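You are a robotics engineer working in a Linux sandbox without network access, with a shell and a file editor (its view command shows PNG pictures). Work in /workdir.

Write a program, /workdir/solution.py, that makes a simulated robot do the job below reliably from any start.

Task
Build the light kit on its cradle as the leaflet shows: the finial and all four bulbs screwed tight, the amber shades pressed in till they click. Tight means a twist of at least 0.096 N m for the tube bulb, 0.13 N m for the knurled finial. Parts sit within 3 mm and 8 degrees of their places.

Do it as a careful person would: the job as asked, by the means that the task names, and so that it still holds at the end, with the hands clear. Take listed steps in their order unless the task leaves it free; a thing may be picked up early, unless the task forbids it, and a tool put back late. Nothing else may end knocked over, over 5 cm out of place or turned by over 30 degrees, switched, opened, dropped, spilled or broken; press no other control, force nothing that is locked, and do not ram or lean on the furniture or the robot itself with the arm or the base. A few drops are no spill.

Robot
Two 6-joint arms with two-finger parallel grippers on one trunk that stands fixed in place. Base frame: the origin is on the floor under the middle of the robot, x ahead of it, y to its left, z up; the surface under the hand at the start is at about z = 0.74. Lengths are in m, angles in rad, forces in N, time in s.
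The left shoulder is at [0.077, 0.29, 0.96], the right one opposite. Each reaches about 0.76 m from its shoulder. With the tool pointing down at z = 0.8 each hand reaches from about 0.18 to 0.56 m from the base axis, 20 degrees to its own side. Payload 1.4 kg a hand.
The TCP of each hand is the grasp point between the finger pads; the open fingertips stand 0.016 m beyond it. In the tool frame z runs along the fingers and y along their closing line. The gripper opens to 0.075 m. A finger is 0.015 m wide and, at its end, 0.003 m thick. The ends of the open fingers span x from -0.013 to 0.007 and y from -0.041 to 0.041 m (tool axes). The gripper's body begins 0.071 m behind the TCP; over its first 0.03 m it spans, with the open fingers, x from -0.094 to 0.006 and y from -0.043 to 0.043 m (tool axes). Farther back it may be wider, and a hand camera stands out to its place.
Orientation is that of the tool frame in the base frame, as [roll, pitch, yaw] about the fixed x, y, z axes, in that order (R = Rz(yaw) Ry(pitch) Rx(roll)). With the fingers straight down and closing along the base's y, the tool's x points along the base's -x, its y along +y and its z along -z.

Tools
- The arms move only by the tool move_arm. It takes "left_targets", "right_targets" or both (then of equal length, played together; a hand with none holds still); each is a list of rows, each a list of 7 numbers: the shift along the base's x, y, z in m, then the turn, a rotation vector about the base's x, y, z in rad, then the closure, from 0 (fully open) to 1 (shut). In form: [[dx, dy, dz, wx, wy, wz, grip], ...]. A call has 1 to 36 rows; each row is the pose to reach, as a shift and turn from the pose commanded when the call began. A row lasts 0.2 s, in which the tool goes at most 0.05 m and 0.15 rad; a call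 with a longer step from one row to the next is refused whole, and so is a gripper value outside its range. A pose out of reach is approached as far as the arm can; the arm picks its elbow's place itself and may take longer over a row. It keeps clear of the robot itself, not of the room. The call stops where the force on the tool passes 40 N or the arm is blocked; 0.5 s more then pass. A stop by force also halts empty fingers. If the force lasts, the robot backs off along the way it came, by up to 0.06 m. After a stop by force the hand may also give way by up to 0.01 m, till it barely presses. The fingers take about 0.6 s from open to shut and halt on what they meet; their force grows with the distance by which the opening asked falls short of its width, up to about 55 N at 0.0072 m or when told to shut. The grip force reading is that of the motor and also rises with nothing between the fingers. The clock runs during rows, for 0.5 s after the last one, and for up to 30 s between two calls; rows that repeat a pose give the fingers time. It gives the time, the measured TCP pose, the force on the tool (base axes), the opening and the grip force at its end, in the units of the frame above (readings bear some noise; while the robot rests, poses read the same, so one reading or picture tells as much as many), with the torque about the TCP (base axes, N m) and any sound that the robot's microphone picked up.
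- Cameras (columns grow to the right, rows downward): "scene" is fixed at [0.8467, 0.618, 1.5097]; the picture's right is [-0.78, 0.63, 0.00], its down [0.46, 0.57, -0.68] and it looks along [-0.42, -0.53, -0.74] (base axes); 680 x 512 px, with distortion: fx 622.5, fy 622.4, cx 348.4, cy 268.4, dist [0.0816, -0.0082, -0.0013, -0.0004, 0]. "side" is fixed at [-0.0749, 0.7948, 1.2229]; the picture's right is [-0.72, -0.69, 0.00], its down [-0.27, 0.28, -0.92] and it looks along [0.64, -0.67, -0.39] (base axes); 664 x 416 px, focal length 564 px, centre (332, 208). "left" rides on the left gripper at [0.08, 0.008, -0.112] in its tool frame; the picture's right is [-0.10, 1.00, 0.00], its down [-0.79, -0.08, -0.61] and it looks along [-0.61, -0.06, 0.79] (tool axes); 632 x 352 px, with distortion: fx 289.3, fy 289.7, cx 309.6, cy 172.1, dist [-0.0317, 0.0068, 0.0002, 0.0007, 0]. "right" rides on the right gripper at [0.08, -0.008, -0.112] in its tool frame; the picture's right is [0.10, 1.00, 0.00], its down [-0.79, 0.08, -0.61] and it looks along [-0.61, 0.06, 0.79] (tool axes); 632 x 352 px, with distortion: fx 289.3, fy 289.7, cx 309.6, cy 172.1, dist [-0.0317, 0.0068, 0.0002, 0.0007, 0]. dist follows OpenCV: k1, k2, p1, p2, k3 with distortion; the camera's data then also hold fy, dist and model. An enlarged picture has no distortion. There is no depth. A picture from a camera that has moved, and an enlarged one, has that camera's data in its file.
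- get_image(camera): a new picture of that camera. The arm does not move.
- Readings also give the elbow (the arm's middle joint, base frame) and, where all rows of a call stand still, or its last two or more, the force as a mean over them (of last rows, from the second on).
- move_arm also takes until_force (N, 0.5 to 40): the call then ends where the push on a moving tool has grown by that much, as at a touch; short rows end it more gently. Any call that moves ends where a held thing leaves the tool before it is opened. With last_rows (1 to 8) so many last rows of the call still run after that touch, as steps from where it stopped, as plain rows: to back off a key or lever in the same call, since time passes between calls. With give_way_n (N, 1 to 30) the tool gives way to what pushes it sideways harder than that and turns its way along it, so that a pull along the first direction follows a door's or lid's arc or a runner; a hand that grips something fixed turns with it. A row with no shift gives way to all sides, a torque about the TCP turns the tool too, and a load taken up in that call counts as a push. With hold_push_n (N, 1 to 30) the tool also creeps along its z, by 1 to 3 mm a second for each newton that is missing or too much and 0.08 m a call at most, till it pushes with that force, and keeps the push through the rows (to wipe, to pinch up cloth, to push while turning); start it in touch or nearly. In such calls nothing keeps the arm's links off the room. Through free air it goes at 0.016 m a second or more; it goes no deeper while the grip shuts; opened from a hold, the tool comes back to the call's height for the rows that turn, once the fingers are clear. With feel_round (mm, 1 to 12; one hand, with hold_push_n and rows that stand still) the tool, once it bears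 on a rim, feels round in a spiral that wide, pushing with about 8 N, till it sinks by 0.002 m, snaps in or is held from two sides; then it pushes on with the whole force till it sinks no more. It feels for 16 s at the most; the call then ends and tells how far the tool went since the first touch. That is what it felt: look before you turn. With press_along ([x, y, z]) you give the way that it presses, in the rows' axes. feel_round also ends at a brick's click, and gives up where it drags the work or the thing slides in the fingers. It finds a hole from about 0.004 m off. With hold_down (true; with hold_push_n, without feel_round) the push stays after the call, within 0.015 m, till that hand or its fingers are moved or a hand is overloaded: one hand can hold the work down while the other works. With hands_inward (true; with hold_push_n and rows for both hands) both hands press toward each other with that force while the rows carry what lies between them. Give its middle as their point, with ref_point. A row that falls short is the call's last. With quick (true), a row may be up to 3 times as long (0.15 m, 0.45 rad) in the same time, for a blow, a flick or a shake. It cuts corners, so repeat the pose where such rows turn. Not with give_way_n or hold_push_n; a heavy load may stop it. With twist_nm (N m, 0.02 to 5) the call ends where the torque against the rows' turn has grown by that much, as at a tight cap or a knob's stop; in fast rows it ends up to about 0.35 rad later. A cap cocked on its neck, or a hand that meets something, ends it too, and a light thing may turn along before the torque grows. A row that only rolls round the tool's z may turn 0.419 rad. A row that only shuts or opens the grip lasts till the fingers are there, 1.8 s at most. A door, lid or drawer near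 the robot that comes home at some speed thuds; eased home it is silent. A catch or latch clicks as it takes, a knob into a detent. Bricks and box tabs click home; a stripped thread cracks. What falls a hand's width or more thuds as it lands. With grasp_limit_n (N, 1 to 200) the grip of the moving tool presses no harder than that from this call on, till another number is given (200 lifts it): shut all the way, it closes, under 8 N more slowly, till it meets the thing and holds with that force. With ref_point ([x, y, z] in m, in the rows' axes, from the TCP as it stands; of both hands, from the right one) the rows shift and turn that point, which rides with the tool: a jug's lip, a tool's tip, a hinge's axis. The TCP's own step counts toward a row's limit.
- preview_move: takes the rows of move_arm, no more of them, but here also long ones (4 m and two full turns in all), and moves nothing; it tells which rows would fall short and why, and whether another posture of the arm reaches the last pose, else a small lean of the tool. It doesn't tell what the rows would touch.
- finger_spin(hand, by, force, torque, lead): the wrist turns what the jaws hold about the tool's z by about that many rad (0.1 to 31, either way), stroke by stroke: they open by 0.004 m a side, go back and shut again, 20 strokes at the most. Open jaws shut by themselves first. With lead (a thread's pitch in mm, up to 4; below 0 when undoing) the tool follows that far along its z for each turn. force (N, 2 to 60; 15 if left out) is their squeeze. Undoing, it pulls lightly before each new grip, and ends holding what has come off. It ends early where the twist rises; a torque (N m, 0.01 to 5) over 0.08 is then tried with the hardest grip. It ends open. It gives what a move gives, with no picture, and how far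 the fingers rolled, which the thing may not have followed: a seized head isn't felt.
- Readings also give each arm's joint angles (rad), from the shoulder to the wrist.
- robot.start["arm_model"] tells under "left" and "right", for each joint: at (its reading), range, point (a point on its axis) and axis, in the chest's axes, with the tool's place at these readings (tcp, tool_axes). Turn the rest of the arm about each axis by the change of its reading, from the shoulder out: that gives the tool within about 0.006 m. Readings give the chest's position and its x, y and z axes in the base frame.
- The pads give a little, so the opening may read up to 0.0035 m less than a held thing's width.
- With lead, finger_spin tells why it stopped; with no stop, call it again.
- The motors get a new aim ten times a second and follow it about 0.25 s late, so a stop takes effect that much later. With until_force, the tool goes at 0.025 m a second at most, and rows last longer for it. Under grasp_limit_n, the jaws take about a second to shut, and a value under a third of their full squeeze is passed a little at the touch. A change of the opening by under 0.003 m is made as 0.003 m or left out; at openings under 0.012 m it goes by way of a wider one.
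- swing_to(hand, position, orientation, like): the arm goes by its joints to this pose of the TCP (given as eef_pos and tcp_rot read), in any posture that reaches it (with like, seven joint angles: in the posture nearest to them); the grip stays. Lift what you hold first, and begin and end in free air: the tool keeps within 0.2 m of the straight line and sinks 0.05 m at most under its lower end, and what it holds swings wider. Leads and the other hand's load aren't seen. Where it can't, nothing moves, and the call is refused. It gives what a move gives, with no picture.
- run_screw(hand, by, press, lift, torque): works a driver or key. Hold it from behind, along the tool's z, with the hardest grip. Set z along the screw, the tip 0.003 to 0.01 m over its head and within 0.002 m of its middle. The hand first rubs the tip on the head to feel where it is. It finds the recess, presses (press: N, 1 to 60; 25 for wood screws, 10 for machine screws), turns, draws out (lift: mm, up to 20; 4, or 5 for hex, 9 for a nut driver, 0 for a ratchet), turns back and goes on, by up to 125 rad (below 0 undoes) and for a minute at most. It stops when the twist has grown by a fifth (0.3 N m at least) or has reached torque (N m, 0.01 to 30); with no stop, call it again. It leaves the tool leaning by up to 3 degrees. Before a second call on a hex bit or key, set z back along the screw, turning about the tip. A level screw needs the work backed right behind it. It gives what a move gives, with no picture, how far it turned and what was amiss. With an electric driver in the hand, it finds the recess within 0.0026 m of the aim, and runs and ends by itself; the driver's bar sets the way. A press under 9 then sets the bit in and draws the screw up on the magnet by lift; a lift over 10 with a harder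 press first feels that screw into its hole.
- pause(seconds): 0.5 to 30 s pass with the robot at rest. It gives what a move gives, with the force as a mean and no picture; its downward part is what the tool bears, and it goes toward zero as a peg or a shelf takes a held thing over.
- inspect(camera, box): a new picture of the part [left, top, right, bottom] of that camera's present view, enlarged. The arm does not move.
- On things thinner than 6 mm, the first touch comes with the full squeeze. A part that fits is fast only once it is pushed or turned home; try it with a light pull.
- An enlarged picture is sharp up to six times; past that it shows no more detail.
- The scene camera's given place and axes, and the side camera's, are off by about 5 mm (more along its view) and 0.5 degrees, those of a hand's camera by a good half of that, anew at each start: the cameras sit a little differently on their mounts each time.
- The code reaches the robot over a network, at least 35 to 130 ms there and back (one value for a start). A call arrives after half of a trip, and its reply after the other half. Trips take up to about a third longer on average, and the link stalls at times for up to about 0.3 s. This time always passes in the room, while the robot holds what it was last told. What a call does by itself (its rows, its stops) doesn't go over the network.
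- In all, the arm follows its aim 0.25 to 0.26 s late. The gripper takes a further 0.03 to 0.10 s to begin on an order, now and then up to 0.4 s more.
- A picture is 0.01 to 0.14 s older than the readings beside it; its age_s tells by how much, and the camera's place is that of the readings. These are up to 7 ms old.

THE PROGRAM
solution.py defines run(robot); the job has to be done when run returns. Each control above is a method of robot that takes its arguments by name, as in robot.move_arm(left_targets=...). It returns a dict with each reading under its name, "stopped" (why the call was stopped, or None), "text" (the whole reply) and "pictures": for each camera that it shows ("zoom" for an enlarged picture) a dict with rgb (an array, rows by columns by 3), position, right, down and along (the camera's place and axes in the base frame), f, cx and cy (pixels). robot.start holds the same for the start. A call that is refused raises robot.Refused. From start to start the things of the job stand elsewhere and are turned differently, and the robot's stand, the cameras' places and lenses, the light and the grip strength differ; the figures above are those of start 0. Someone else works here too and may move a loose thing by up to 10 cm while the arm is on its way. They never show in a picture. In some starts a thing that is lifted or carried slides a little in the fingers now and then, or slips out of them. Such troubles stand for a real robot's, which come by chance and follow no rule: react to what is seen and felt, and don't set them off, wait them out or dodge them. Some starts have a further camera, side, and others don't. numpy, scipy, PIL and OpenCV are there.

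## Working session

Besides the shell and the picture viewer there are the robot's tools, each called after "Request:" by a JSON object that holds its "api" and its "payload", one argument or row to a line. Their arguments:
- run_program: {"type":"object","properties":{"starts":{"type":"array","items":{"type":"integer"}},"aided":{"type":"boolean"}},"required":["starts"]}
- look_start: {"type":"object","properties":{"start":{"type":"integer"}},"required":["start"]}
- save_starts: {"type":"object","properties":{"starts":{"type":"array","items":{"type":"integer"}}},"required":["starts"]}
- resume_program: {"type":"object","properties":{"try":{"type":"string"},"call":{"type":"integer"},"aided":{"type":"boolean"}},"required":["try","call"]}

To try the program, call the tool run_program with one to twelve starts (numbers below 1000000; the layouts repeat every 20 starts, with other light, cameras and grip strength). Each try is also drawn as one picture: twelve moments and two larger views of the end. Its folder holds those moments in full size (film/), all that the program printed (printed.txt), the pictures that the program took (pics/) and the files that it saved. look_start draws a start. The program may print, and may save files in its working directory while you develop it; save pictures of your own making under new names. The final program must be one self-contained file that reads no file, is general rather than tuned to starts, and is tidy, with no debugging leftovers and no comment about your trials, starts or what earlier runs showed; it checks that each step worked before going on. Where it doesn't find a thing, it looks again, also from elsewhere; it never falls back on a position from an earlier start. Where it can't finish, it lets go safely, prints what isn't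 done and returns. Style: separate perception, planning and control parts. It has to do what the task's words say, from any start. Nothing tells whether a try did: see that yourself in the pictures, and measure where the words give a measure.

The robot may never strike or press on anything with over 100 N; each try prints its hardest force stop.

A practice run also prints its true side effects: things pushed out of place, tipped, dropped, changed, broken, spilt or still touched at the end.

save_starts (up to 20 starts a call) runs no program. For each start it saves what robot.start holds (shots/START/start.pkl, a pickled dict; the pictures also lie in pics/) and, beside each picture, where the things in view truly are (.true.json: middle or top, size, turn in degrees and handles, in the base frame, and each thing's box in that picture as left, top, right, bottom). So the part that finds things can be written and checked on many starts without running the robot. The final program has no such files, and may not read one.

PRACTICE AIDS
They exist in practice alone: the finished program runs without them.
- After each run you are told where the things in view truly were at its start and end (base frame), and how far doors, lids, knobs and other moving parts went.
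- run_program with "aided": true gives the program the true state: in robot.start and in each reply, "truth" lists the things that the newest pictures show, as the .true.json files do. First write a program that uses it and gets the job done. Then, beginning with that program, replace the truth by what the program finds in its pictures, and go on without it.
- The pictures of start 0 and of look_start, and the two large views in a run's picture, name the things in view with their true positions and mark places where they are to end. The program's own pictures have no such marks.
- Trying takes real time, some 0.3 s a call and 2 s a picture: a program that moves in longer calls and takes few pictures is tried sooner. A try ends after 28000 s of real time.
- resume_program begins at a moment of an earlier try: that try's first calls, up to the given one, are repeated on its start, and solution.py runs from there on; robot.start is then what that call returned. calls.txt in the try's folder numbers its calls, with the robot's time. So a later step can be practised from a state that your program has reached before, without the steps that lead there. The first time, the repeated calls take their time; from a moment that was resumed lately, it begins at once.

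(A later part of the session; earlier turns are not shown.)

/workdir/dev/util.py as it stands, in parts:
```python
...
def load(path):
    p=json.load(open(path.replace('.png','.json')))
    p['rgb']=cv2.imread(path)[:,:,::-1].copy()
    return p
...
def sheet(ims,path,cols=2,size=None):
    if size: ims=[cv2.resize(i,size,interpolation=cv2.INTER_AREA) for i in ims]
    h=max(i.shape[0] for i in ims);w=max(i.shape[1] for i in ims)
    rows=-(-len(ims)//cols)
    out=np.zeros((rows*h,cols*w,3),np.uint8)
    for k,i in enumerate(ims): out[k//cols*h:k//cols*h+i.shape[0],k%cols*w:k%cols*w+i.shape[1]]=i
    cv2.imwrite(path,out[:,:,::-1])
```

Request:
{"api": "run_program", "payload": {
  "starts": [0]
}}

```text
start 0: the program ran to its end; ended at 46 s after 54 calls; force stops 0; side effects: none; picture: runs/003_start0/film.png
truly, at the start (base frame, m): shade cup middle [0.593, -0.02, 0.755], turned -90.0 degrees; socket sleeve middle [0.413, 0.47, 0.766], turned -90.0 degrees; shade cup middle [0.593, -0.11, 0.755], turned -90.0 degrees; socket sleeve middle [0.413, 0.412, 0.766], turned -90.0 degrees; shade cup middle [0.503, -0.02, 0.755], turned -90.0 degrees; socket sleeve middle [0.413, 0.354, 0.766], turned -90.0 degrees; shade cup middle [0.503, -0.11, 0.755], turned -90.0 degrees; socket sleeve middle [0.413, 0.296, 0.766], turned -90.0 degrees; center cap middle [0.383, 0.16, 0.756], turned -90.0 degrees; finial neck middle [0.383, 0.228, 0.76], turned -90.0 degrees; tube bulb middle [0.413, 0.035, 0.79], turned 90.0 degrees; amber shade middle [0.593, 0.43, 0.799], turned 90.0 degrees; tube bulb middle [0.413, -0.028, 0.79], turned 90.0 degrees; amber shade middle [0.593, 0.335, 0.799], turned 90.0 degrees; tube bulb middle [0.413,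 -0.091, 0.79], turned 90.0 degrees; amber shade middle [0.498, 0.43, 0.799], turned 90.0 degrees
truly, at the end (base frame, m): shade cup middle [0.593, -0.02, 0.755], turned -90.0 degrees; socket sleeve middle [0.413, 0.47, 0.766], turned -90.0 degrees; shade cup middle [0.593, -0.11, 0.755], turned -90.0 degrees; socket sleeve middle [0.413, 0.412, 0.766], turned -90.0 degrees; shade cup middle [0.503, -0.02, 0.755], turned -90.0 degrees; socket sleeve middle [0.413, 0.354, 0.766], turned -90.0 degrees; shade cup middle [0.503, -0.11, 0.755], turned -90.0 degrees; socket sleeve middle [0.413, 0.296, 0.766], turned -90.0 degrees; center cap middle [0.383, 0.16, 0.756], turned -90.0 degrees; finial neck middle [0.383, 0.228, 0.76], turned -90.0 degrees; tube bulb middle [0.413, 0.035, 0.79], turned 90.0 degrees; amber shade middle [0.593, 0.43, 0.799], turned 90.0 degrees; tube bulb middle [0.413, -0.028, 0.79], turned 90.0 degrees; amber shade middle [0.593, 0.335, 0.799], turned 90.0 degrees; tube bulb middle [0.413, -0.091, 0.79], turned 90.0 degrees; amber shade middle [0.498, 0.43, 0.799], turned 90.0 degrees
.03, 0.0, -0.01] None []
t 33.8 real 0.53 d [0. 0. 2.] err [-0.1  0.4 -0.4] [-0.38 -0.21 -0.07] F [-0.4, -1.0, -0.7] [0.03, -0.02, -0.01] None []
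t 34.6 real 0.53 d [0. 0. 2.] err [-0.8  0.2 -1.2] [-0.33 -0.04 -0.07] F [0.2, -0.6, -0.6] [0.02, -0.02, 0.0] None []
t 35.4 real 0.86 d [0. 0. 2.] err [ 0.1 -0.1 -0.9] [-0.36 -0.15 -0.07] F [0.3, 0.6, 0.0] [-0.01, -0.02, -0.01] None []
t 36.2 real 0.54 d [0. 0. 2.] err [-0.6 -0.1 -1.5] [-0.3   0.07 -0.07] F [0.1, 0.7, -0.9] [0.01, -0.03, -0.02] None []
t 37.0 real 0.56 d [0. 0. 2.] err [-0.8  0.2 -2.9] [-0.3   0.07  0.04] F [-0.3, 0.4, -1.2] [0.0, 0.0, -0.01] None []
t 37.7 real 0.55 d [0. 0. 2.] err [-0.8  0.  -2. ] [-0.22  0.17 -0.06] F [-0.5, -0.3, -0.8] [-0.01, 0.0, 0.04] None []
t 38.5 real 0.54 d [ 0.  0. -2.] err [-0.5 -0.1 -0.3] [-0.22  0.17 -0.06] F [-0.3, -0.2, -1.6] [-0.02, 0.0, 0.01] None []
t 39.3 real 0.54 d [ 0.  0. -2.] err [-0.4 -0.1  0.6] [-0.25  0.05  0.  ] F [-0.6, 0.9, 0.6] [0.01, -0.01, -0.01] None []
t 40.1 real 0.58 d [ 0.  0. -2.] err [-0.4 -0.2  1. ] [-0.28 -0.06 -0.06] F [0.2, -0.2, -0.1] [-0.03, 0.01, -0.01] None []
t 40.9 real 0.89 d [ 0.  0. -2.] err [-0.5 -0.2  0.8] [-0.28 -0.06 -0.06] F [0.0, 0.7, 0.7] [0.01, -0.01, -0.01] None []
t 41.8 real 0.54 d [ 0.  0. -2.] err [-0.5 -0.2  1.2] [-0.28 -0.06 -0.06] F [-0.3, -0.2, 0.9] [0.02, -0.01, 0.01] None []
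t 42.5 real 0.55 d [ 0.  0. -2.] err [-0.2 -0.5  2.1] [-0.29 -0.11 -0.06] F [0.4, 0.6, 0.4] [0.0, -0.02, 0.03] None []
t 43.4 real 0.55 d [ 0.  0. -2.] err [ 0.1 -0.7  2.7] [-0.38 -0.21 -0.07] F [-0.2, -0.2, 0.1] [-0.03, 0.03, -0.04] None []
t 44.1 real 0.56 d [ 0.  0. -2.] err [ 0.  -0.5  3.5] [-0.38 -0.21 -0.07] F [0.1, 0.7, 0.0] [0.0, 0.01, -0.01] None []
t 44.9 real 0.53 d [ 0.  0. -2.] err [-0.7 -0.1  2.4] [-0.38 -0.21  0.04] F [-0.2, 0.2, -0.4] [-0.02, 0.02, -0.03] None []
t 45.7 real 0.55 d [ 0.  0. -2.] err [-0.2 -0.1  3.5] [-0.38 -0.21  0.04] F [0.2, -0.5, 0.0] [-0.01, 0.02, -0.01] None []
{'stopped': None, 'text': "left hand would fall short: row 1 (row 1: the arm can't take that pose from this posture; short by 0.046 m and 0.0 rad; no clear posture reaches the last pose from here; it does with the tool turned by [-0.07, -0.244, 0.0] rad about the base axes)", 'left hand would fall short': "row 1 (row 1: the arm can't take that pose from this posture; short by 0.046 m and 0.0 rad; no clear posture reaches the last pose from here; it does with the tool turned by [-0.07, -0.244, 0.0] rad about the base axes)", 'pictures': {}}
```

```bash
cd /workdir; head -62 runs/003_start0/printed.txt | cut -c1-200; ls runs/003_start0/pics; head -5 runs/003_start0/calls.txt | cut -c1-200
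```

```text
t 1.8 real 1.21 d [145.2  65.7 -57.8] err [-2.  -0.5  0.2] [0.1  0.5  0.18] F [-1.2, 0.3, -0.8] [0.02, 0.03, 0.02] None []
time: 1.8
left_eef_pos: [0.448, 0.1995, 0.9302]
left_tcp_rot: [-3.141, 0.253, 2.883]
left_contact_force: [-1.2, 0.3, -0.8]
left_ft_torque: [0.02, 0.03, 0.02]
left_grip_width: 0.0749
left_gripper_force: 0.0
left_joint angles: [0.255, 0.438, 0.0, 1.473, 0.977, 1.571, -0.003]
left_elbow: [0.188, 0.267, 1.1992]
right_eef_pos: [0.3071, -0.1284, 0.9878]
right_tcp_rot: [3.137, -0.002, -3.136]
right_contact_force: [-0.2, -0.1, -0.7]
right_ft_torque: [-0.04, -0.01, 0.03]
right_grip_width: 0.0749
right_gripper_force: 0.1
right_joint angles: [0.531, 0.253, 0.0, 1.51, 1.379, 1.566, 0.525]
right_elbow: [0.1342, -0.257, 1.216]
left joints allow a turn about the tool's z of: [2.094, -2.094]
chest position: [-0.0001, -0.0002, 0.96]
chest axes: [[1.0, 0.0, 0.0], [0.0, 1.0, 0.0], [0.0, 0.0, 1.0]]
dict_keys(['stopped', 'text', 'time', 'left_eef_pos', 'left_tcp_rot', 'left_contact_force', 'left_ft_torque', 'left_grip_width', 'left_gripper_force', 'left_joint angles', 'left_elbow', 'right_eef_pos
[0.4484, 0.2003, 0.9304] [3.14, 0.255, 2.883] [0.1, 0.6, -0.1] 1.488905668258667
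[0.4485, 0.2003, 0.9305] [3.14, 0.256, 2.883] [-0.6, -0.3, 0.2] 1.6076371669769287
0.7306761741638184 dict_keys(['stopped', 'text', 'taken', 'pictures']) taken
0.4868309497833252 (351, 632, 3) 1.94 times; it has an f, cx and cy of its own
t 8.1 real 0.52 d [2. 0. 0.] err [-1.5  0.1  0.1] [0.17 0.3  0.21] F [-1.3, 0.6, 0.2] [0.0, 0.05, 0.01] None []
t 8.9 real 0.51 d [2. 0. 0.] err [-0.6 -0.1  0.5] [ 0.08 -0.03  0.21] F [-1.1, 0.5, -0.1] [0.01, -0.02, 0.02] None []
t 9.7 real 0.52 d [2. 0. 0.] err [-0.2 -0.6  0.1] [ 0.08 -0.03  0.21] F [-0.7, 0.6, -0.1] [-0.03, 0.0, 0.0] None []
t 10.5 real 0.55 d [2. 0. 0.] err [ 0.  -1.1  0.1] [ 0.08 -0.03  0.21] F [-2.0, 0.1, -0.5] [0.02, 0.0, -0.01] None []
t 11.3 real 0.54 d [2. 0. 0.] err [ 0.  -0.4  0. ] [ 0.07 -0.09  0.21] F [-0.9, 0.2, -0.8] [-0.02, -0.02, 0.02] None []
t 12.1 real 0.55 d [2. 0. 0.] err [-0.7 -0.6  0.6] [ 0.07 -0.09  0.21] F [-1.3, -0.3, -1.2] [0.0, -0.04, -0.01] None []
t 12.9 real 0.72 d [-2.  0.  0.] err [ 1.2 -0.9  0.8] [ 0.07 -0.09  0.21] F [0.8, 0.2, -0.4] [0.0, -0.01, -0.01] None []
t 13.7 real 0.56 d [-2.  0.  0.] err [ 0.9 -0.3 -1. ] [0.16 0.24 0.21] F [0.6, -1.9, 0.7] [-0.02, 0.0, 0.0] None []
t 14.5 real 0.53 d [-2.  0.  0.] err [-0.1 -0.7 -1.9] [0.17 0.3  0.04] F [2.0, -0.9, 0.8] [0.02, 0.05, -0.02] None []
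t 15.3 real 0.54 d [-2.  0.  0.] err [ 0.5  0.2 -1.2] [0.17 0.3  0.15] F [0.1, 0.3, 0.3] [0.01, 0.01, 0.01] None []
t 16.1 real 0.53 d [-2.  0.  0.] err [ 0.2  0.4 -1.8] [0.17 0.3  0.04] F [1.0, -0.4, -0.1] [0.0, 0.01, -0.03] None []
t 16.9 real 0.56 d [-2.  0.  0.] err [ 0.1  0.5 -1.5] [0.19 0.35 0.04] F [0.4, 0.0, 0.4] [0.02, 0.02, 0.01] None []
t 17.7 real 0.54 d [-2.  0.  0.] err [ 0.1  0.8 -0.9] [0.17 0.3  0.04] F [0.9, -0.1, 1.1] [-0.01, -0.02, -0.02] None []
t 18.5 real 0.76 d [-2.  0.  0.] err [ 0.   1.3 -1.4] [0.17 0.3  0.04] F [0.8, 0.2, 0.0] [0.02, 0.0, 0.0] None []
t 19.4 real 0.56 d [-2.  0.  0.] err [ 0.4  0.8 -2. ] [0.17 0.3  0.04] F [0.2, -0.3, 0.2] [0.01, 0.03, -0.02] None []
t 20.1 real 0.54 d [-2.  0.  0.] err [ 0.4  1.1 -1.3] [0.19 0.35 0.04] F [0.7, -1.2, 0.0] [0.02, -0.02, -0.02] None []
t 20.9 real 0.54 d [0. 2. 0.] err [ 0.3  0.1 -1.2] [0.19 0.35 0.15] F [0.5, -0.5, 0.2] [-0.02, 0.02, 0.0] None []
t 21.7 real 0.52 d [0. 2. 0.] err [-0.4 -0.3 -2. ] [0.17 0.3  0.15] F [-1.3, -0.1, -0.7] [0.03, 0.0, 0.0] None []
t 22.5 real 0.53 d [0. 2. 0.] err [ 0.  -0.5 -1.5] [0.17 0.3  0.15] F [1.1, -0.7, 0.0] [0.01, -0.01, 0.02] None []
t 23.3 real 0.52 d [0. 2. 0.] err [ 0.2 -0.6 -1.3] [0.16 0.24 0.21] F [0.2, -0.2, -0.3] [0.01, -0.01, 0.03] None []
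t 24.1 real 0.88 d [0. 2. 0.] err [ 0.2 -0.9 -1.5] [0.14 0.19 0.21] F [-1.0, 0.5, -0.5] [0.02, 0.02, 0.04] None []
t 24.9 real 0.57 d [0. 2. 0.] err [ 0.2 -1.  -1.5] [0.14 0.19 0.15] F [1.2, 0.6, 0.6] [-0.01, 0.02, -0.01] None []
t 25.8 real 0.63 d [ 0. -2.  0.] err [-0.6 -0.2 -2.3] [0.26 0.21 0.06] F [-1.8, -1.3, 0.3] [-0.03, 0.0, 0.02] None []
t 26.6 real 0.55 d [ 0. -2.  0.] err [-0.7  1.4 -2. ] [0.16 0.24 0.15] F [0.0, 0.5, 0.0] [0.01, -0.01, -0.01] None []
t 27.4 real 0.60 d [ 0. -2.  0.] err [-0.7  1.4 -1.7] [0.14 0.19 0.04] F [-0.5, -0.6, -0.7] [0.01, 0.02, 0.0] None []
t 28.2 real 0.57 d [ 0. -2.  0.] err [-0.9  0.9 -1.3] [-0.01  0.11  0.  ] F [-1.6, 0.3, 0.2] [0.02, 0.0, -0.02] None []
t 29.0 real 0.56 d [ 0. -2.  0.] err [-0.4  1.  -0.7] [-0.02  0.05  0.  ] F [-1.8, 0.5, -0.3] [-0.01, -0.03, 0.02] None []
t 29.8 real 0.87 d [ 0. -2.  0.] err [-0.7  0.8  0.1] [-0.1  -0.04 -0.01] F [-0.8, 0.2, 0.9] [-0.06, 0.01, -0.01] None []
t 30.6 real 0.56 d [ 0. -2.  0.] err [-0.7  0.7  0.8] [-0.24 -0.13 -0.04] F [-0.8, 0.7, -1.9] [-0.02, 0.02, 0.0] None []
t 31.4 real 0.56 d [ 0. -2.  0.] err [-0.4  0.5  1.3] [-0.27 -0.24 -0.04] F [-1.2, 0.8, -0.7] [-0.04, -0.02, -0.02] None []
t 32.2 real 0.57 d [ 0. -2.  0.] err [-0.3  0.1  0.8] [-0.27 -0.24 -0.04] F [-0.1, 0.8, -0.9] [-0.01, -0.04, -0.03] None []
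t 33.0 real 0.55 d [ 0. -2.  0.] err [0.1 0.1 0.4] [-0.38 -0.21 -0.07] F [-0.5, -0.1, -0.3] [-0.03, 0.0, -0.01] None []
t 33.8 real 0.53 d [0. 0. 2.] err [-0.1  0.4 -0.4] [-0.38 -0.21 -0.07] F [-0.4, -1.0, -0.7] [0.03, -0.02, -0.01] None []
t 34.6 real 0.53 d [0. 0. 2.] err [-0.8  0.2 -1.2] [-0.33 -0.04 -0.07] F [0.2, -0.6, -0.6] [0.02, -0.02, 0.0] None []
t 35.4 real 0.86 d [0. 0. 2.] err [ 0.1 -0.1 -0.9] [-0.36 -0.15 -0.07] F [0.3, 0.6, 0.0] [-0.01, -0.02, -0.01] None []
t 36.2 real 0.54 d [0. 0. 2.] err [-0.6 -0.1 -1.5] [-0.3   0.07 -0.07] F [0.1, 0.7, -0.9] [0.01, -0.03, -0.02] None []
000_left.json
000_left.png
000_right.json
000_right.png
000_scene.json
000_scene.png
000_side.json
000_side.png
005_left.json
005_left.png
006_zoom.json
006_zoom.png
1 1.8 s move_arm
2 4.4 s pause
3 7.0 s pause
4 7.1 s get_image
5 7.3 s inspect
```

```bash
cd /workdir; cat > solution.py <<'EOF'
import numpy as np, cv2
def proj(p,X):
    R=np.array([p['right'],p['down'],p['along']]); x=R@(np.array(X)-p['position'])
    return np.array([p['cx']+p['f']*x[0]/x[2],p['cy']+p['f']*x[1]/x[2]])
T=dict(stud=(.518,.16,.815),NL=(.444,.234,.80),NR=(.444,.086,.80),FL=(.592,.234,.80),FR=(.592,.086,.8),cap=(.383,.16,.756),neck=(.383,.228,.76),fin=(.383,.105,.765),
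 bulb=(.413,.035,.79),bulb4=(.413,-.154,.79),cup=(.503,-.02,.755),cupf=(.593,-.11,.755),sleeve=(.413,.296,.766),sleeve4=(.413,.47,.766),shade=(.498,.43,.8),shadef=(.593,.43,.8))
def run(robot):
    for cam in ['scene','side']:
        p=robot.start['pictures'][cam]
        h,w=p['rgb'].shape[:2]
        for n,X in T.items():
            u=proj(p,X)
            a,b=w/12,h/12
            u=np.clip(u,[a,b],[w-a,h-b])
            robot.inspect(camera=cam,box=[int(u[0]-a),int(u[1]-b),int(u[0]+a),int(u[1]+b)])
EOF
```

```text
(no output)
```

Request:
{"api": "run_program", "payload": {
  "starts": [3,13,5]
}}

```text
start 3: the program ran to its end; ended at 3 s after 32 calls; force stops 0; side effects: none; picture: runs/004_start3/film.png
truly, at the start (base frame, m): shade cup middle [0.593, -0.02, 0.755], turned -90.0 degrees; socket sleeve middle [0.413, 0.47, 0.766], turned -90.0 degrees; shade cup middle [0.593, -0.11, 0.755], turned -90.0 degrees; socket sleeve middle [0.413, 0.412, 0.766], turned -90.0 degrees; shade cup middle [0.503, -0.02, 0.755], turned -90.0 degrees; socket sleeve middle [0.413, 0.354, 0.766], turned -90.0 degrees; shade cup middle [0.503, -0.11, 0.755], turned -90.0 degrees; socket sleeve middle [0.413, 0.296, 0.766], turned -90.0 degrees; center cap middle [0.383, 0.16, 0.756], turned -90.0 degrees; finial neck middle [0.383, 0.228, 0.76], turned -90.0 degrees; tube bulb middle [0.413, 0.035, 0.79], turned 90.0 degrees; amber shade middle [0.593, 0.43, 0.799], turned 90.0 degrees; tube bulb middle [0.413, -0.028, 0.79], turned 90.0 degrees; amber shade middle [0.593, 0.335, 0.799], turned 90.0 degrees; tube bulb middle [0.413, -0.091, 0.79], turned 90.0 degrees; amber shade middle [0.498, 0.43, 0.799], turned 90.0 degrees
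truly, at the end (base frame, m): shade cup middle [0.593, -0.02, 0.755], turned -90.0 degrees; socket sleeve middle [0.413, 0.47, 0.766], turned -90.0 degrees; shade cup middle [0.593, -0.11, 0.755], turned -90.0 degrees; socket sleeve middle [0.413, 0.412, 0.766], turned -90.0 degrees; shade cup middle [0.503, -0.02, 0.755], turned -90.0 degrees; socket sleeve middle [0.413, 0.354, 0.766], turned -90.0 degrees; shade cup middle [0.503, -0.11, 0.755], turned -90.0 degrees; socket sleeve middle [0.413, 0.296, 0.766], turned -90.0 degrees; center cap middle [0.383, 0.16, 0.756], turned -90.0 degrees; finial neck middle [0.383, 0.228, 0.76], turned -90.0 degrees; tube bulb middle [0.413, 0.035, 0.79], turned 90.0 degrees; amber shade middle [0.593, 0.43, 0.799], turned 90.0 degrees; tube bulb middle [0.413, -0.028, 0.79], turned 90.0 degrees; amber shade middle [0.593, 0.335, 0.799], turned 90.0 degrees; tube bulb middle [0.413, -0.091, 0.79], turned 90.0 degrees; amber shade middle [0.498, 0.43, 0.799], turned 90.0 degrees

start 13: the program ran to its end; ended at 2 s after 32 calls; force stops 0; side effects: none; picture: runs/004_start13/film.png
truly, at the start (base frame, m): shade cup middle [0.593, -0.02, 0.755], turned -90.0 degrees; socket sleeve middle [0.413, 0.47, 0.766], turned -90.0 degrees; shade cup middle [0.593, -0.11, 0.755], turned -90.0 degrees; socket sleeve middle [0.413, 0.412, 0.766], turned -90.0 degrees; shade cup middle [0.503, -0.02, 0.755], turned -90.0 degrees; socket sleeve middle [0.413, 0.354, 0.766], turned -90.0 degrees; shade cup middle [0.503, -0.11, 0.755], turned -90.0 degrees; socket sleeve middle [0.413, 0.296, 0.766], turned -90.0 degrees; center cap middle [0.383, 0.16, 0.756], turned -90.0 degrees; finial neck middle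 [0.383, 0.228, 0.76], turned -90.0 degrees; tube bulb middle [0.413, 0.035, 0.79], turned 90.0 degrees; amber shade middle [0.593, 0.43, 0.799], turned 90.0 degrees; tube bulb middle [0.413, -0.028, 0.79], turned 90.0 degrees; amber shade middle [0.593, 0.335, 0.799], turned 90.0 degrees; tube bulb middle [0.413, -0.091, 0.79], turned 90.0 degrees; amber shade middle [0.498, 0.43, 0.799], turned 90.0 degrees
truly, at the end (base frame, m): shade cup middle [0.593, -0.02, 0.755], turned -90.0 degrees; socket sleeve middle [0.413, 0.47, 0.766], turned -90.0 degrees; shade cup middle [0.593, -0.11, 0.755], turned -90.0 degrees; socket sleeve middle [0.413, 0.412, 0.766], turned -90.0 degrees; shade cup middle [0.503, -0.02, 0.755], turned -90.0 degrees; socket sleeve middle [0.413, 0.354, 0.766], turned -90.0 degrees; shade cup middle [0.503, -0.11, 0.755], turned -90.0 degrees; socket sleeve middle [0.413, 0.296, 0.766], turned -90.0 degrees; center cap middle [0.383, 0.16, 0.756], turned -90.0 degrees; finial neck middle [0.383, 0.228, 0.76], turned -90.0 degrees; tube bulb middle [0.413, 0.035, 0.79], turned 90.0 degrees; amber shade middle [0.593, 0.43, 0.799], turned 90.0 degrees; tube bulb middle [0.413, -0.028, 0.79], turned 90.0 degrees; amber shade middle [0.593, 0.335, 0.799], turned 90.0 degrees; tube bulb middle [0.413, -0.091, 0.79], turned 90.0 degrees; amber shade middle [0.498, 0.43, 0.799], turned 90.0 degrees

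start 5: the program ran to its end; ended at 4 s after 32 calls; force stops 0; side effects: none; picture: runs/004_start5/film.png
truly, at the start (base frame, m): shade cup middle [0.593, -0.02, 0.755], turned -90.0 degrees; socket sleeve middle [0.413, 0.47, 0.766], turned -90.0 degrees; shade cup middle [0.593, -0.11, 0.755], turned -90.0 degrees; socket sleeve middle [0.413, 0.412, 0.766], turned -90.0 degrees; shade cup middle [0.503, -0.02, 0.755], turned -90.0 degrees; socket sleeve middle [0.413, 0.354, 0.766], turned -90.0 degrees; shade cup middle [0.503, -0.11, 0.755], turned -90.0 degrees; socket sleeve middle [0.413, 0.296, 0.766], turned -90.0 degrees; center cap middle [0.383, 0.16, 0.756], turned -90.0 degrees; finial neck middle [0.383, 0.228, 0.76], turned -90.0 degrees; tube bulb middle [0.413, 0.035, 0.79], turned 90.0 degrees; amber shade middle [0.593, 0.43, 0.799], turned 90.0 degrees; tube bulb middle [0.413, -0.028, 0.79], turned 90.0 degrees; amber shade middle [0.593, 0.335, 0.799], turned 90.0 degrees; tube bulb middle [0.413, -0.091, 0.79], turned 90.0 degrees; amber shade middle [0.498, 0.43, 0.799], turned 90.0 degrees
truly, at the end (base frame, m): shade cup middle [0.593, -0.02, 0.755], turned -90.0 degrees; socket sleeve middle [0.413, 0.47, 0.766], turned -90.0 degrees; shade cup middle [0.593, -0.11, 0.755], turned -90.0 degrees; socket sleeve middle [0.413, 0.412, 0.766], turned -90.0 degrees; shade cup middle [0.503, -0.02, 0.755], turned -90.0 degrees; socket sleeve middle [0.413, 0.354, 0.766], turned -90.0 degrees; shade cup middle [0.503, -0.11, 0.755], turned -90.0 degrees; socket sleeve middle [0.413, 0.296, 0.766], turned -90.0 degrees; center cap middle [0.383, 0.16, 0.756], turned -90.0 degrees; finial neck middle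 [0.383, 0.228, 0.76], turned -90.0 degrees; tube bulb middle [0.413, 0.035, 0.79], turned 90.0 degrees; amber shade middle [0.593, 0.43, 0.799], turned 90.0 degrees; tube bulb middle [0.413, -0.028, 0.79], turned 90.0 degrees; amber shade middle [0.593, 0.335, 0.799], turned 90.0 degrees; tube bulb middle [0.413, -0.091, 0.79], turned 90.0 degrees; amber shade middle [0.498, 0.43, 0.799], turned 90.0 degrees
```

```bash
cd /workdir; python3 -c "
import sys; sys.path.insert(0,'dev')
from util import *
L=lambda s,k: load(f'runs/004_start{s}/pics/{k:03d}_zoom.png')['rgb']
sheet([L(13,16+k) for k in (1,2,6,7,8,9,11,13,15)],'tmp/a.png',3)
sheet([L(3,k) for k in (1,4,6,7,8,9,11,13,15)],'tmp/b.png',3,(566,427))
"
```

```text
(no output)
```

View /workdir/tmp/a.png

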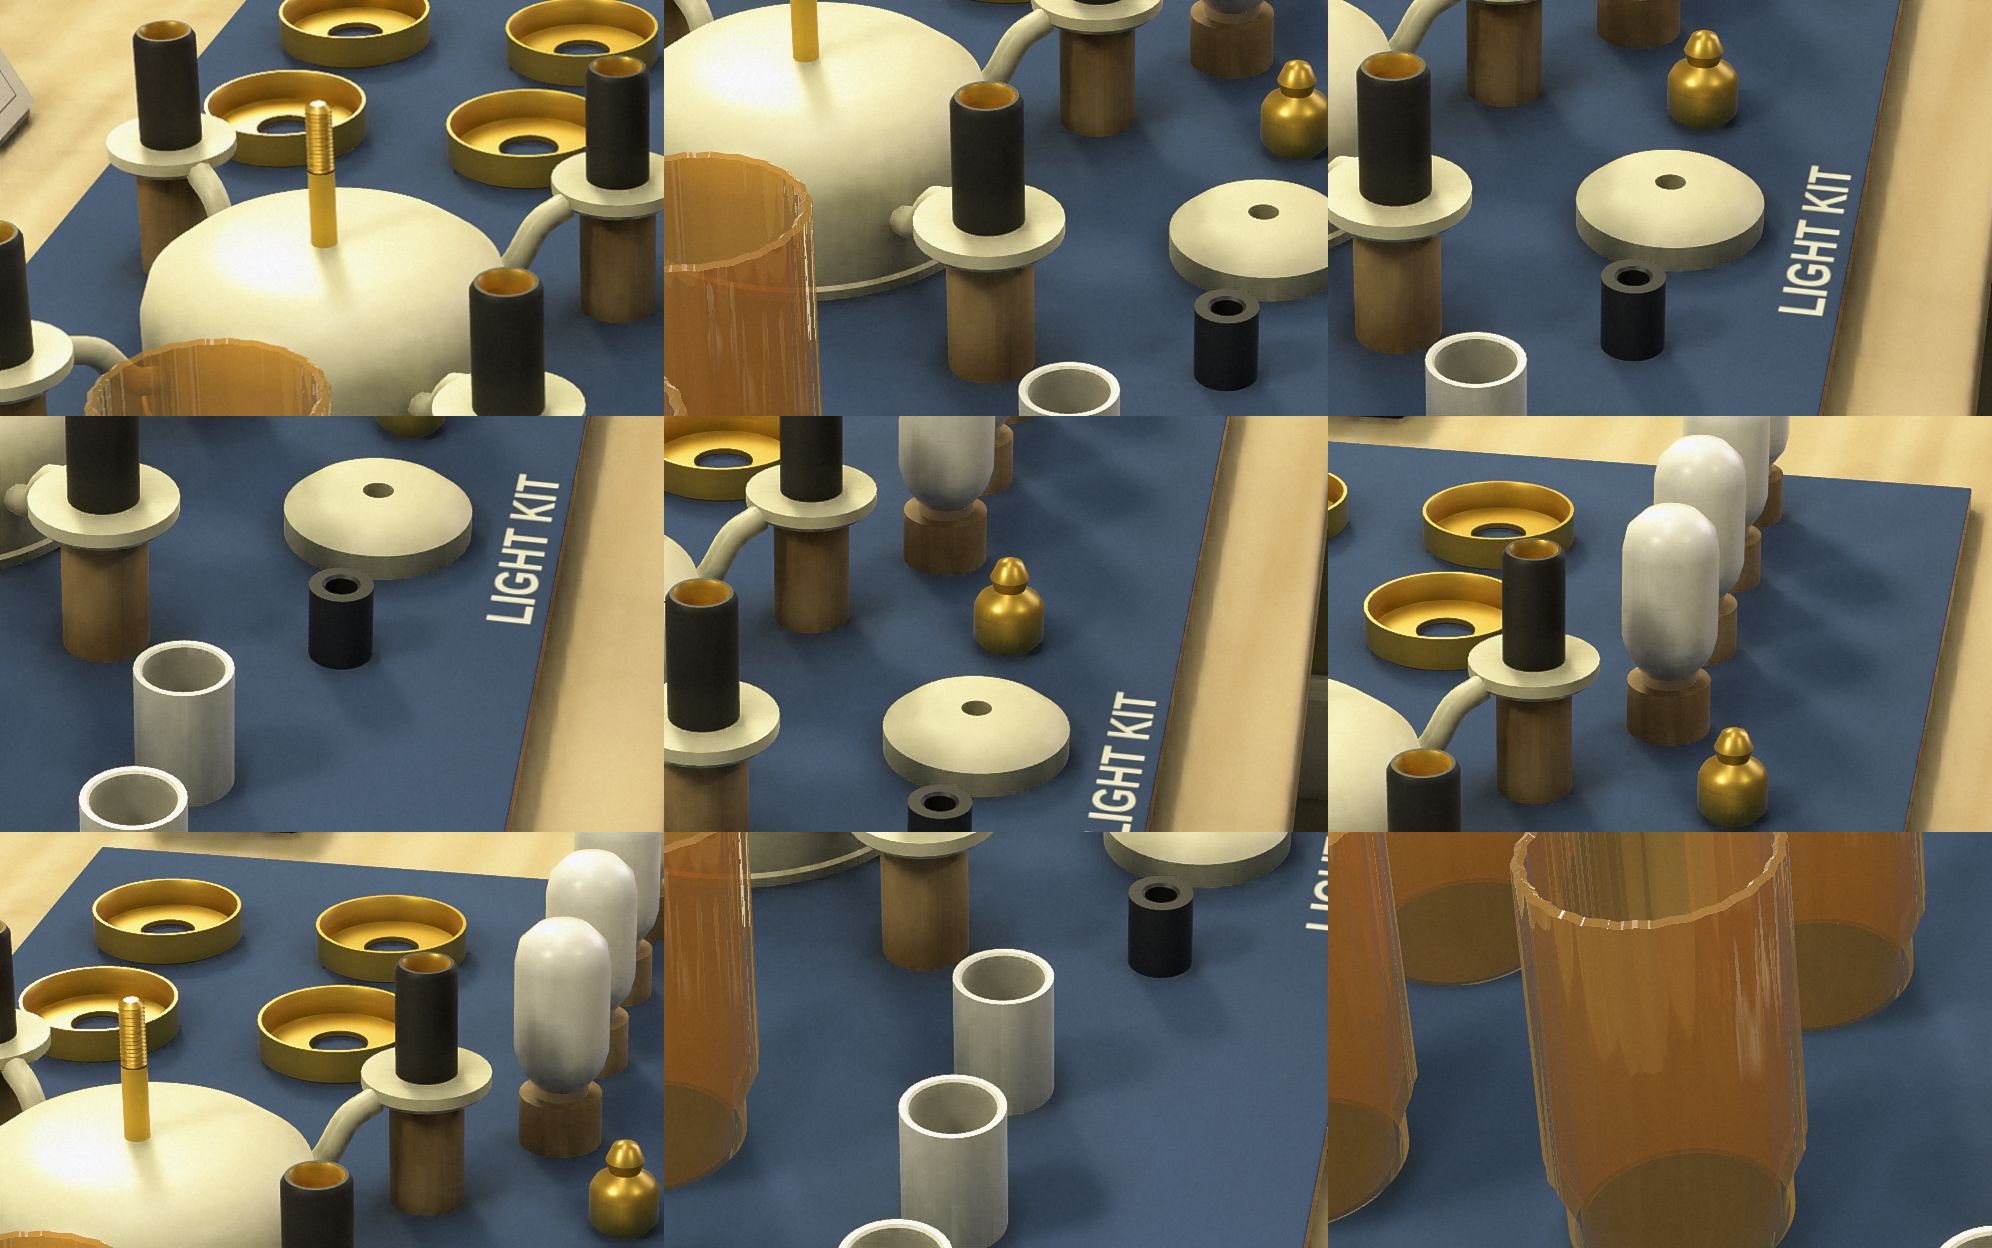

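View /workdir/tmp/b.png

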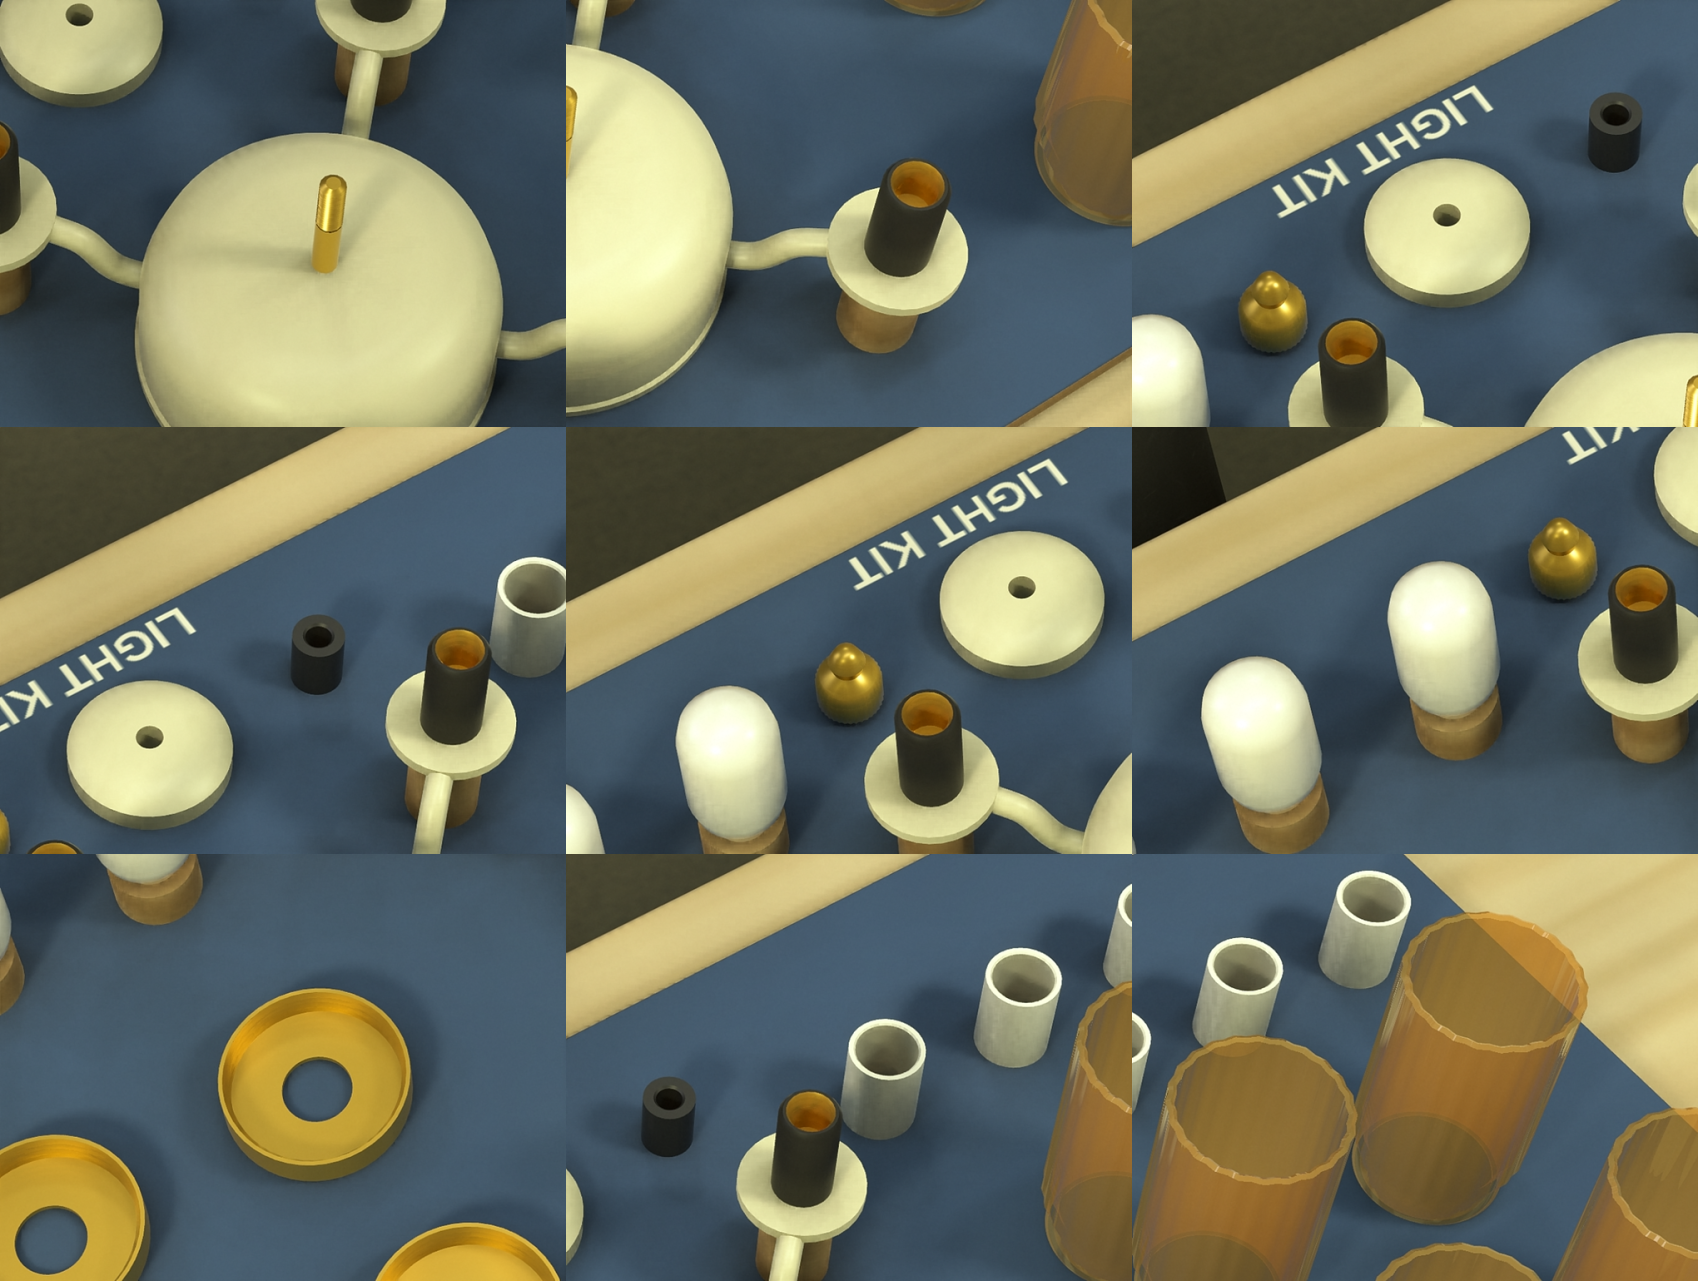

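```bash
cd /workdir; cat > dev/kin.py <<'EOF'
import numpy as np
from scipy.spatial.transform import Rotation
UP=np.array([0,0,1.])
def unit(v): return v/np.linalg.norm(v,axis=-1,keepdims=True)
def turn(w): return Rotation.from_rotvec(w).as_matrix()
def pose(R=np.eye(3),p=(0,0,0)):
    T=np.eye(4); T[:3,:3]=R; T[:3,3]=p; return T
def ori(psi,th): return Rotation.from_euler('ZY',[np.radians(psi),-np.radians(th)]).as_matrix()@np.diag([-1.,1,-1])
class Kin:
    def __init__(s,model,chest):
        use=[0,1,3,4,5,6]
        s.at=np.array(model['at'])[use]; s.range=np.array(model['range'])[use]
        s.point=np.array(model['point'])[use]+chest; s.axis=unit(np.array(model['axis'])[use])
        u,_,vt=np.linalg.svd(np.array(model['tool_axes']))
        s.home=pose((u@vt).T,np.array(model['tcp'])+chest)
    def fk(s,q):
        T=np.eye(4); pts=[];axs=[]
        for p,a,d in zip(s.point,s.axis,q-s.at):
            pts.append(T[:3,:3]@p+T[:3,3]); axs.append(T[:3,:3]@a)
            R=turn(a*d); T=T@pose(R,p-R@p)
        return T@s.home,np.array(pts),np.array(axs)
    def ik(s,T,q=None):
        q=s.at.copy() if q is None else q.copy()
        for _ in range(40):
            F,P,A=s.fk(q)
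            e=np.r_[T[:3,3]-F[:3,3],0.3*Rotation.from_matrix(T[:3,:3]@F[:3,:3].T).as_rotvec()]
            if np.linalg.norm(e)<1e-5: break
            J=np.vstack([np.cross(A,F[:3,3]-P).T,0.3*A.T])
            d=np.linalg.solve(J.T@J+1e-5*np.eye(6),J.T@e)
            q+=d*min(1,0.4/np.abs(d).max())
            q[2]=max(q[2],0.26)
        return q,np.linalg.norm(e)
EOF
python3 -c "
import sys; sys.path.insert(0,'dev')
from util import *
from kin import *
d=pickle.load(open('shots/0/start.pkl','rb'))
print([k for k in d if 'chest' in k])
k=Kin(d['arm_model']['left'],np.array([0,0,0.96]))
for _,_,r in pickle.load(open('runs/003_start0/log.pkl','rb'))[::15]:
    F=k.fk(np.array(r['left_joint angles'])[[0,1,3,4,5,6]])[0]
    print((F[:3,3]-r['left_eef_pos'])*1000)
F,P,A=k.fk(k.at); print((P-F[:3,3])@F[:3,:3]); print(np.linalg.norm(np.diff(P,axis=0),axis=1))
for name,p in [('FR',(.592,.086,.865)),('FL',(.592,.234,.865)),('stud',(.518,.16,.85)),('NR',(.444,.086,.865)),('NL',(.444,.234,.865))]:
    print(name)
    for th in (-20,-10,0,10,15,20,25,30,35,40):
        row=''
        for psi in range(-150,151,10):
            q,e=k.ik(pose(ori(psi,th),p))
            m=min((q-k.range[:,0]).min(),(k.range[:,1]-q).min())
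            row+= '.' if e>1e-3 or m<0 else str(int(min(9,(q[2]-0.24)*10)))
        print('%4d'%th,row)
"

```

```text
['chest position', 'chest axes']
[-0.3161 -0.3398  0.1074]
[-0.0857  0.3321  0.3436]
[-0.2319 -0.2842  0.0423]
[-0.1504  0.4432  0.4139]
[[ 0.2452  0.1653  0.0683]
 [ 0.2279  0.1552  0.0275]
 [ 0.1753  0.124  -0.2294]
 [-0.0438 -0.0003 -0.2402]
 [-0.0784 -0.0196 -0.1663]
 [-0.0441 -0.     -0.1309]]
[0.0455 0.264  0.2522 0.0839 0.053 ]
FR
 -20 .........................2.....
 -10 ...............................
   0 ...............................
  10 ...............................
  15 ...............................
  20 ...............................
  25 ...........1222................
  30 .........345666542.............
  35 ........46788887652............
  40 .......367999999875............
FL
 -20 ..850....................36....
 -10 ..53.....................14....
   0 ...............................
  10 ...............................
  15 ...............................
  20 .........234455554430..........
  25 ........24667777776541.........
  30 .......046789999998753.........
  35 .......257999999999874.........
  40 .......369999999999985.........
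stud
 -20 .99975................68999....
 -10 .999764.............256899.....
   0 ..987765432.....1234567889.....
  10 ..777777777777777777777777.....
  15 ..677788899999999988887776.....
  20 ..56788999999999999998776......
  25 ...5789999999999999998765......
  30 ...468999999999999999976.......
  35 ....68999999999999999975.......
  40 ....5899999999999999997........
NR
 -20 999986.............689999......
 -10 999998654........56799999......
   0 9999998877766677788999999......
  10 .999999999999999999999999......
  15 .99999999999999999999999.......
  20 .99999999999999999999999.......
  25 .89999999999999999999998.......
  30 ..8999999999999999999997.......
  35 ..899999999999999999998........
  40 ..799999999999999999998........
NL
 -20 ..999999987.......689999999....
 -10 ..9999999999888888999999999....
   0 ..9999999999999999999999999....
  10 ...99999999999999999999999.....
  15 ...99999999999999999999999.....
  20 ...99999999999999999999999.....
  25 ...99999999999999999999999.....
  30 ....999999999999999999999......
  35 ....999999999999999999999......
  40 ....999999999999999999999......
```

```bash
cd /workdir; cat > solution.py <<'EOF'
import numpy as np, pickle, time
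from scipy.spatial.transform import Rotation as Rot
R0=np.diag([-1.,1,-1])
def ori(psi,th): return Rot.from_euler('ZY',[np.radians(psi),-np.radians(th)]).as_matrix()@R0
LOG=[]
def proj(p,X):
    R=np.array([p['right'],p['down'],p['along']]); x=R@(np.array(X)-p['position'])
    return np.array([p['cx']+p['f']*x[0]/x[2],p['cy']+p['f']*x[1]/x[2]])
def run(robot):
    st=dict(robot.start)
    def pose(r,h): return np.array(r[h+'_eef_pos']),Rot.from_euler('xyz',r[h+'_tcp_rot']).as_matrix()
    cmd={h:pose(st,h) for h in ('left','right')}
    last=[st]
    def move(h,p,R,g=0,hold=2,**kw):
        cp,cR=cmd[h]
        d=np.array(p)-cp; w=Rot.from_matrix(R@cR.T).as_rotvec()
        n=int(max(1,np.ceil(np.linalg.norm(d)/0.03),np.ceil(np.linalg.norm(w)/0.1)))
        rows=[list(d*k/n)+list(w*k/n)+[g] for k in range(1,n+1)]
        rows+=[rows[-1]]*hold
        r=robot.move_arm(**{h+'_targets':rows},**kw)
        cmd[h]=np.array(p,float),R
        last[0]=r
        if r['stopped']: print(r['stopped'])
    def shot(h,tag,box=None,cam=None):
        cam=cam or h
        r=robot.inspect(camera=cam,box=[int(b) for b in box]) if box is not None else robot.get_image(camera=cam)
        LOG.append(dict(hand=h,cam=cam,tag=tag,pic=list(r['pictures'].values())[0],read={k:v for k,v in last[0].items() if k!='pictures'},cmd=cmd[h]))
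    def fingers(h):
        for g in (0,0.35,0.7,1):
            move(h,*cmd[h],g=g,hold=4)
            shot(h,'finger',[190,100,430,234]); shot(h,'fingerfull')
        move(h,*cmd[h],g=0,hold=4)
    move('right',[0.28,-0.40,1.0],ori(0,0))
    move('left',[0.33,0.25,1.0],ori(0,0))
    for p,psi,th in [((.33,.18,1.0),-20,-20),((.36,.16,.95),0,-10),((.42,.16,.92),-20,0),((.42,.3,.93),-50,10),((.48,.16,.9),-15,15),((.52,.16,.9),-20,30),((.59,.09,.9),-22,35),((.59,.09,.89),-50,35),((.58,.09,.89),10,35),((.58,.23,.9),-8,25),((.58,.23,.9),-45,30),((.44,.23,.89),-10,20),((.44,.23,.89),40,10),((.44,.09,.89),-30,10),((.44,.09,.89),30,10),((.44,.15,.9),-90,0),((.38,.2,.88),-15,0),((.41,.38,.9),10,0),((.5,.38,.92),10,30),((.42,.16,.92),-20,0)]:
        move('left',p,ori(psi,th)); shot('left','full'); shot('left','zoom',[150,20,470,198])
    move('left',[.45,.62,.9],ori(30,10)); fingers('left')
    move('left',[.45,.2,.93],ori(0,30))
    for cam in ('scene','side'):
        p=st['pictures'][cam]; u=proj(p,[.40,.2,.99]); shot('left','hand',[max(0,u[0]-110),max(0,u[1]-80),u[0]+110,u[1]+80],cam)
    move('left',[0.28,0.45,1.0],ori(0,0))
    for p,psi,th in [((.33,-.1,1.0),30,-20),((.4,-.08,.92),30,0),((.47,-.08,.88),25,10),((.56,-.08,.88),25,30),((.5,.0,.9),35,25),((.44,.08,.9),45,25),((.44,.08,.9),10,25),((.4,-.08,.92),30,0)]:
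        move('right',p,ori(psi,th)); shot('right','full'); shot('right','zoom',[150,20,470,198])
    move('right',[.42,-.3,.9],ori(0,0)); fingers('right')
    pickle.dump(LOG,open('log.pkl','wb'))
EOF
```

```text
(no output)
```

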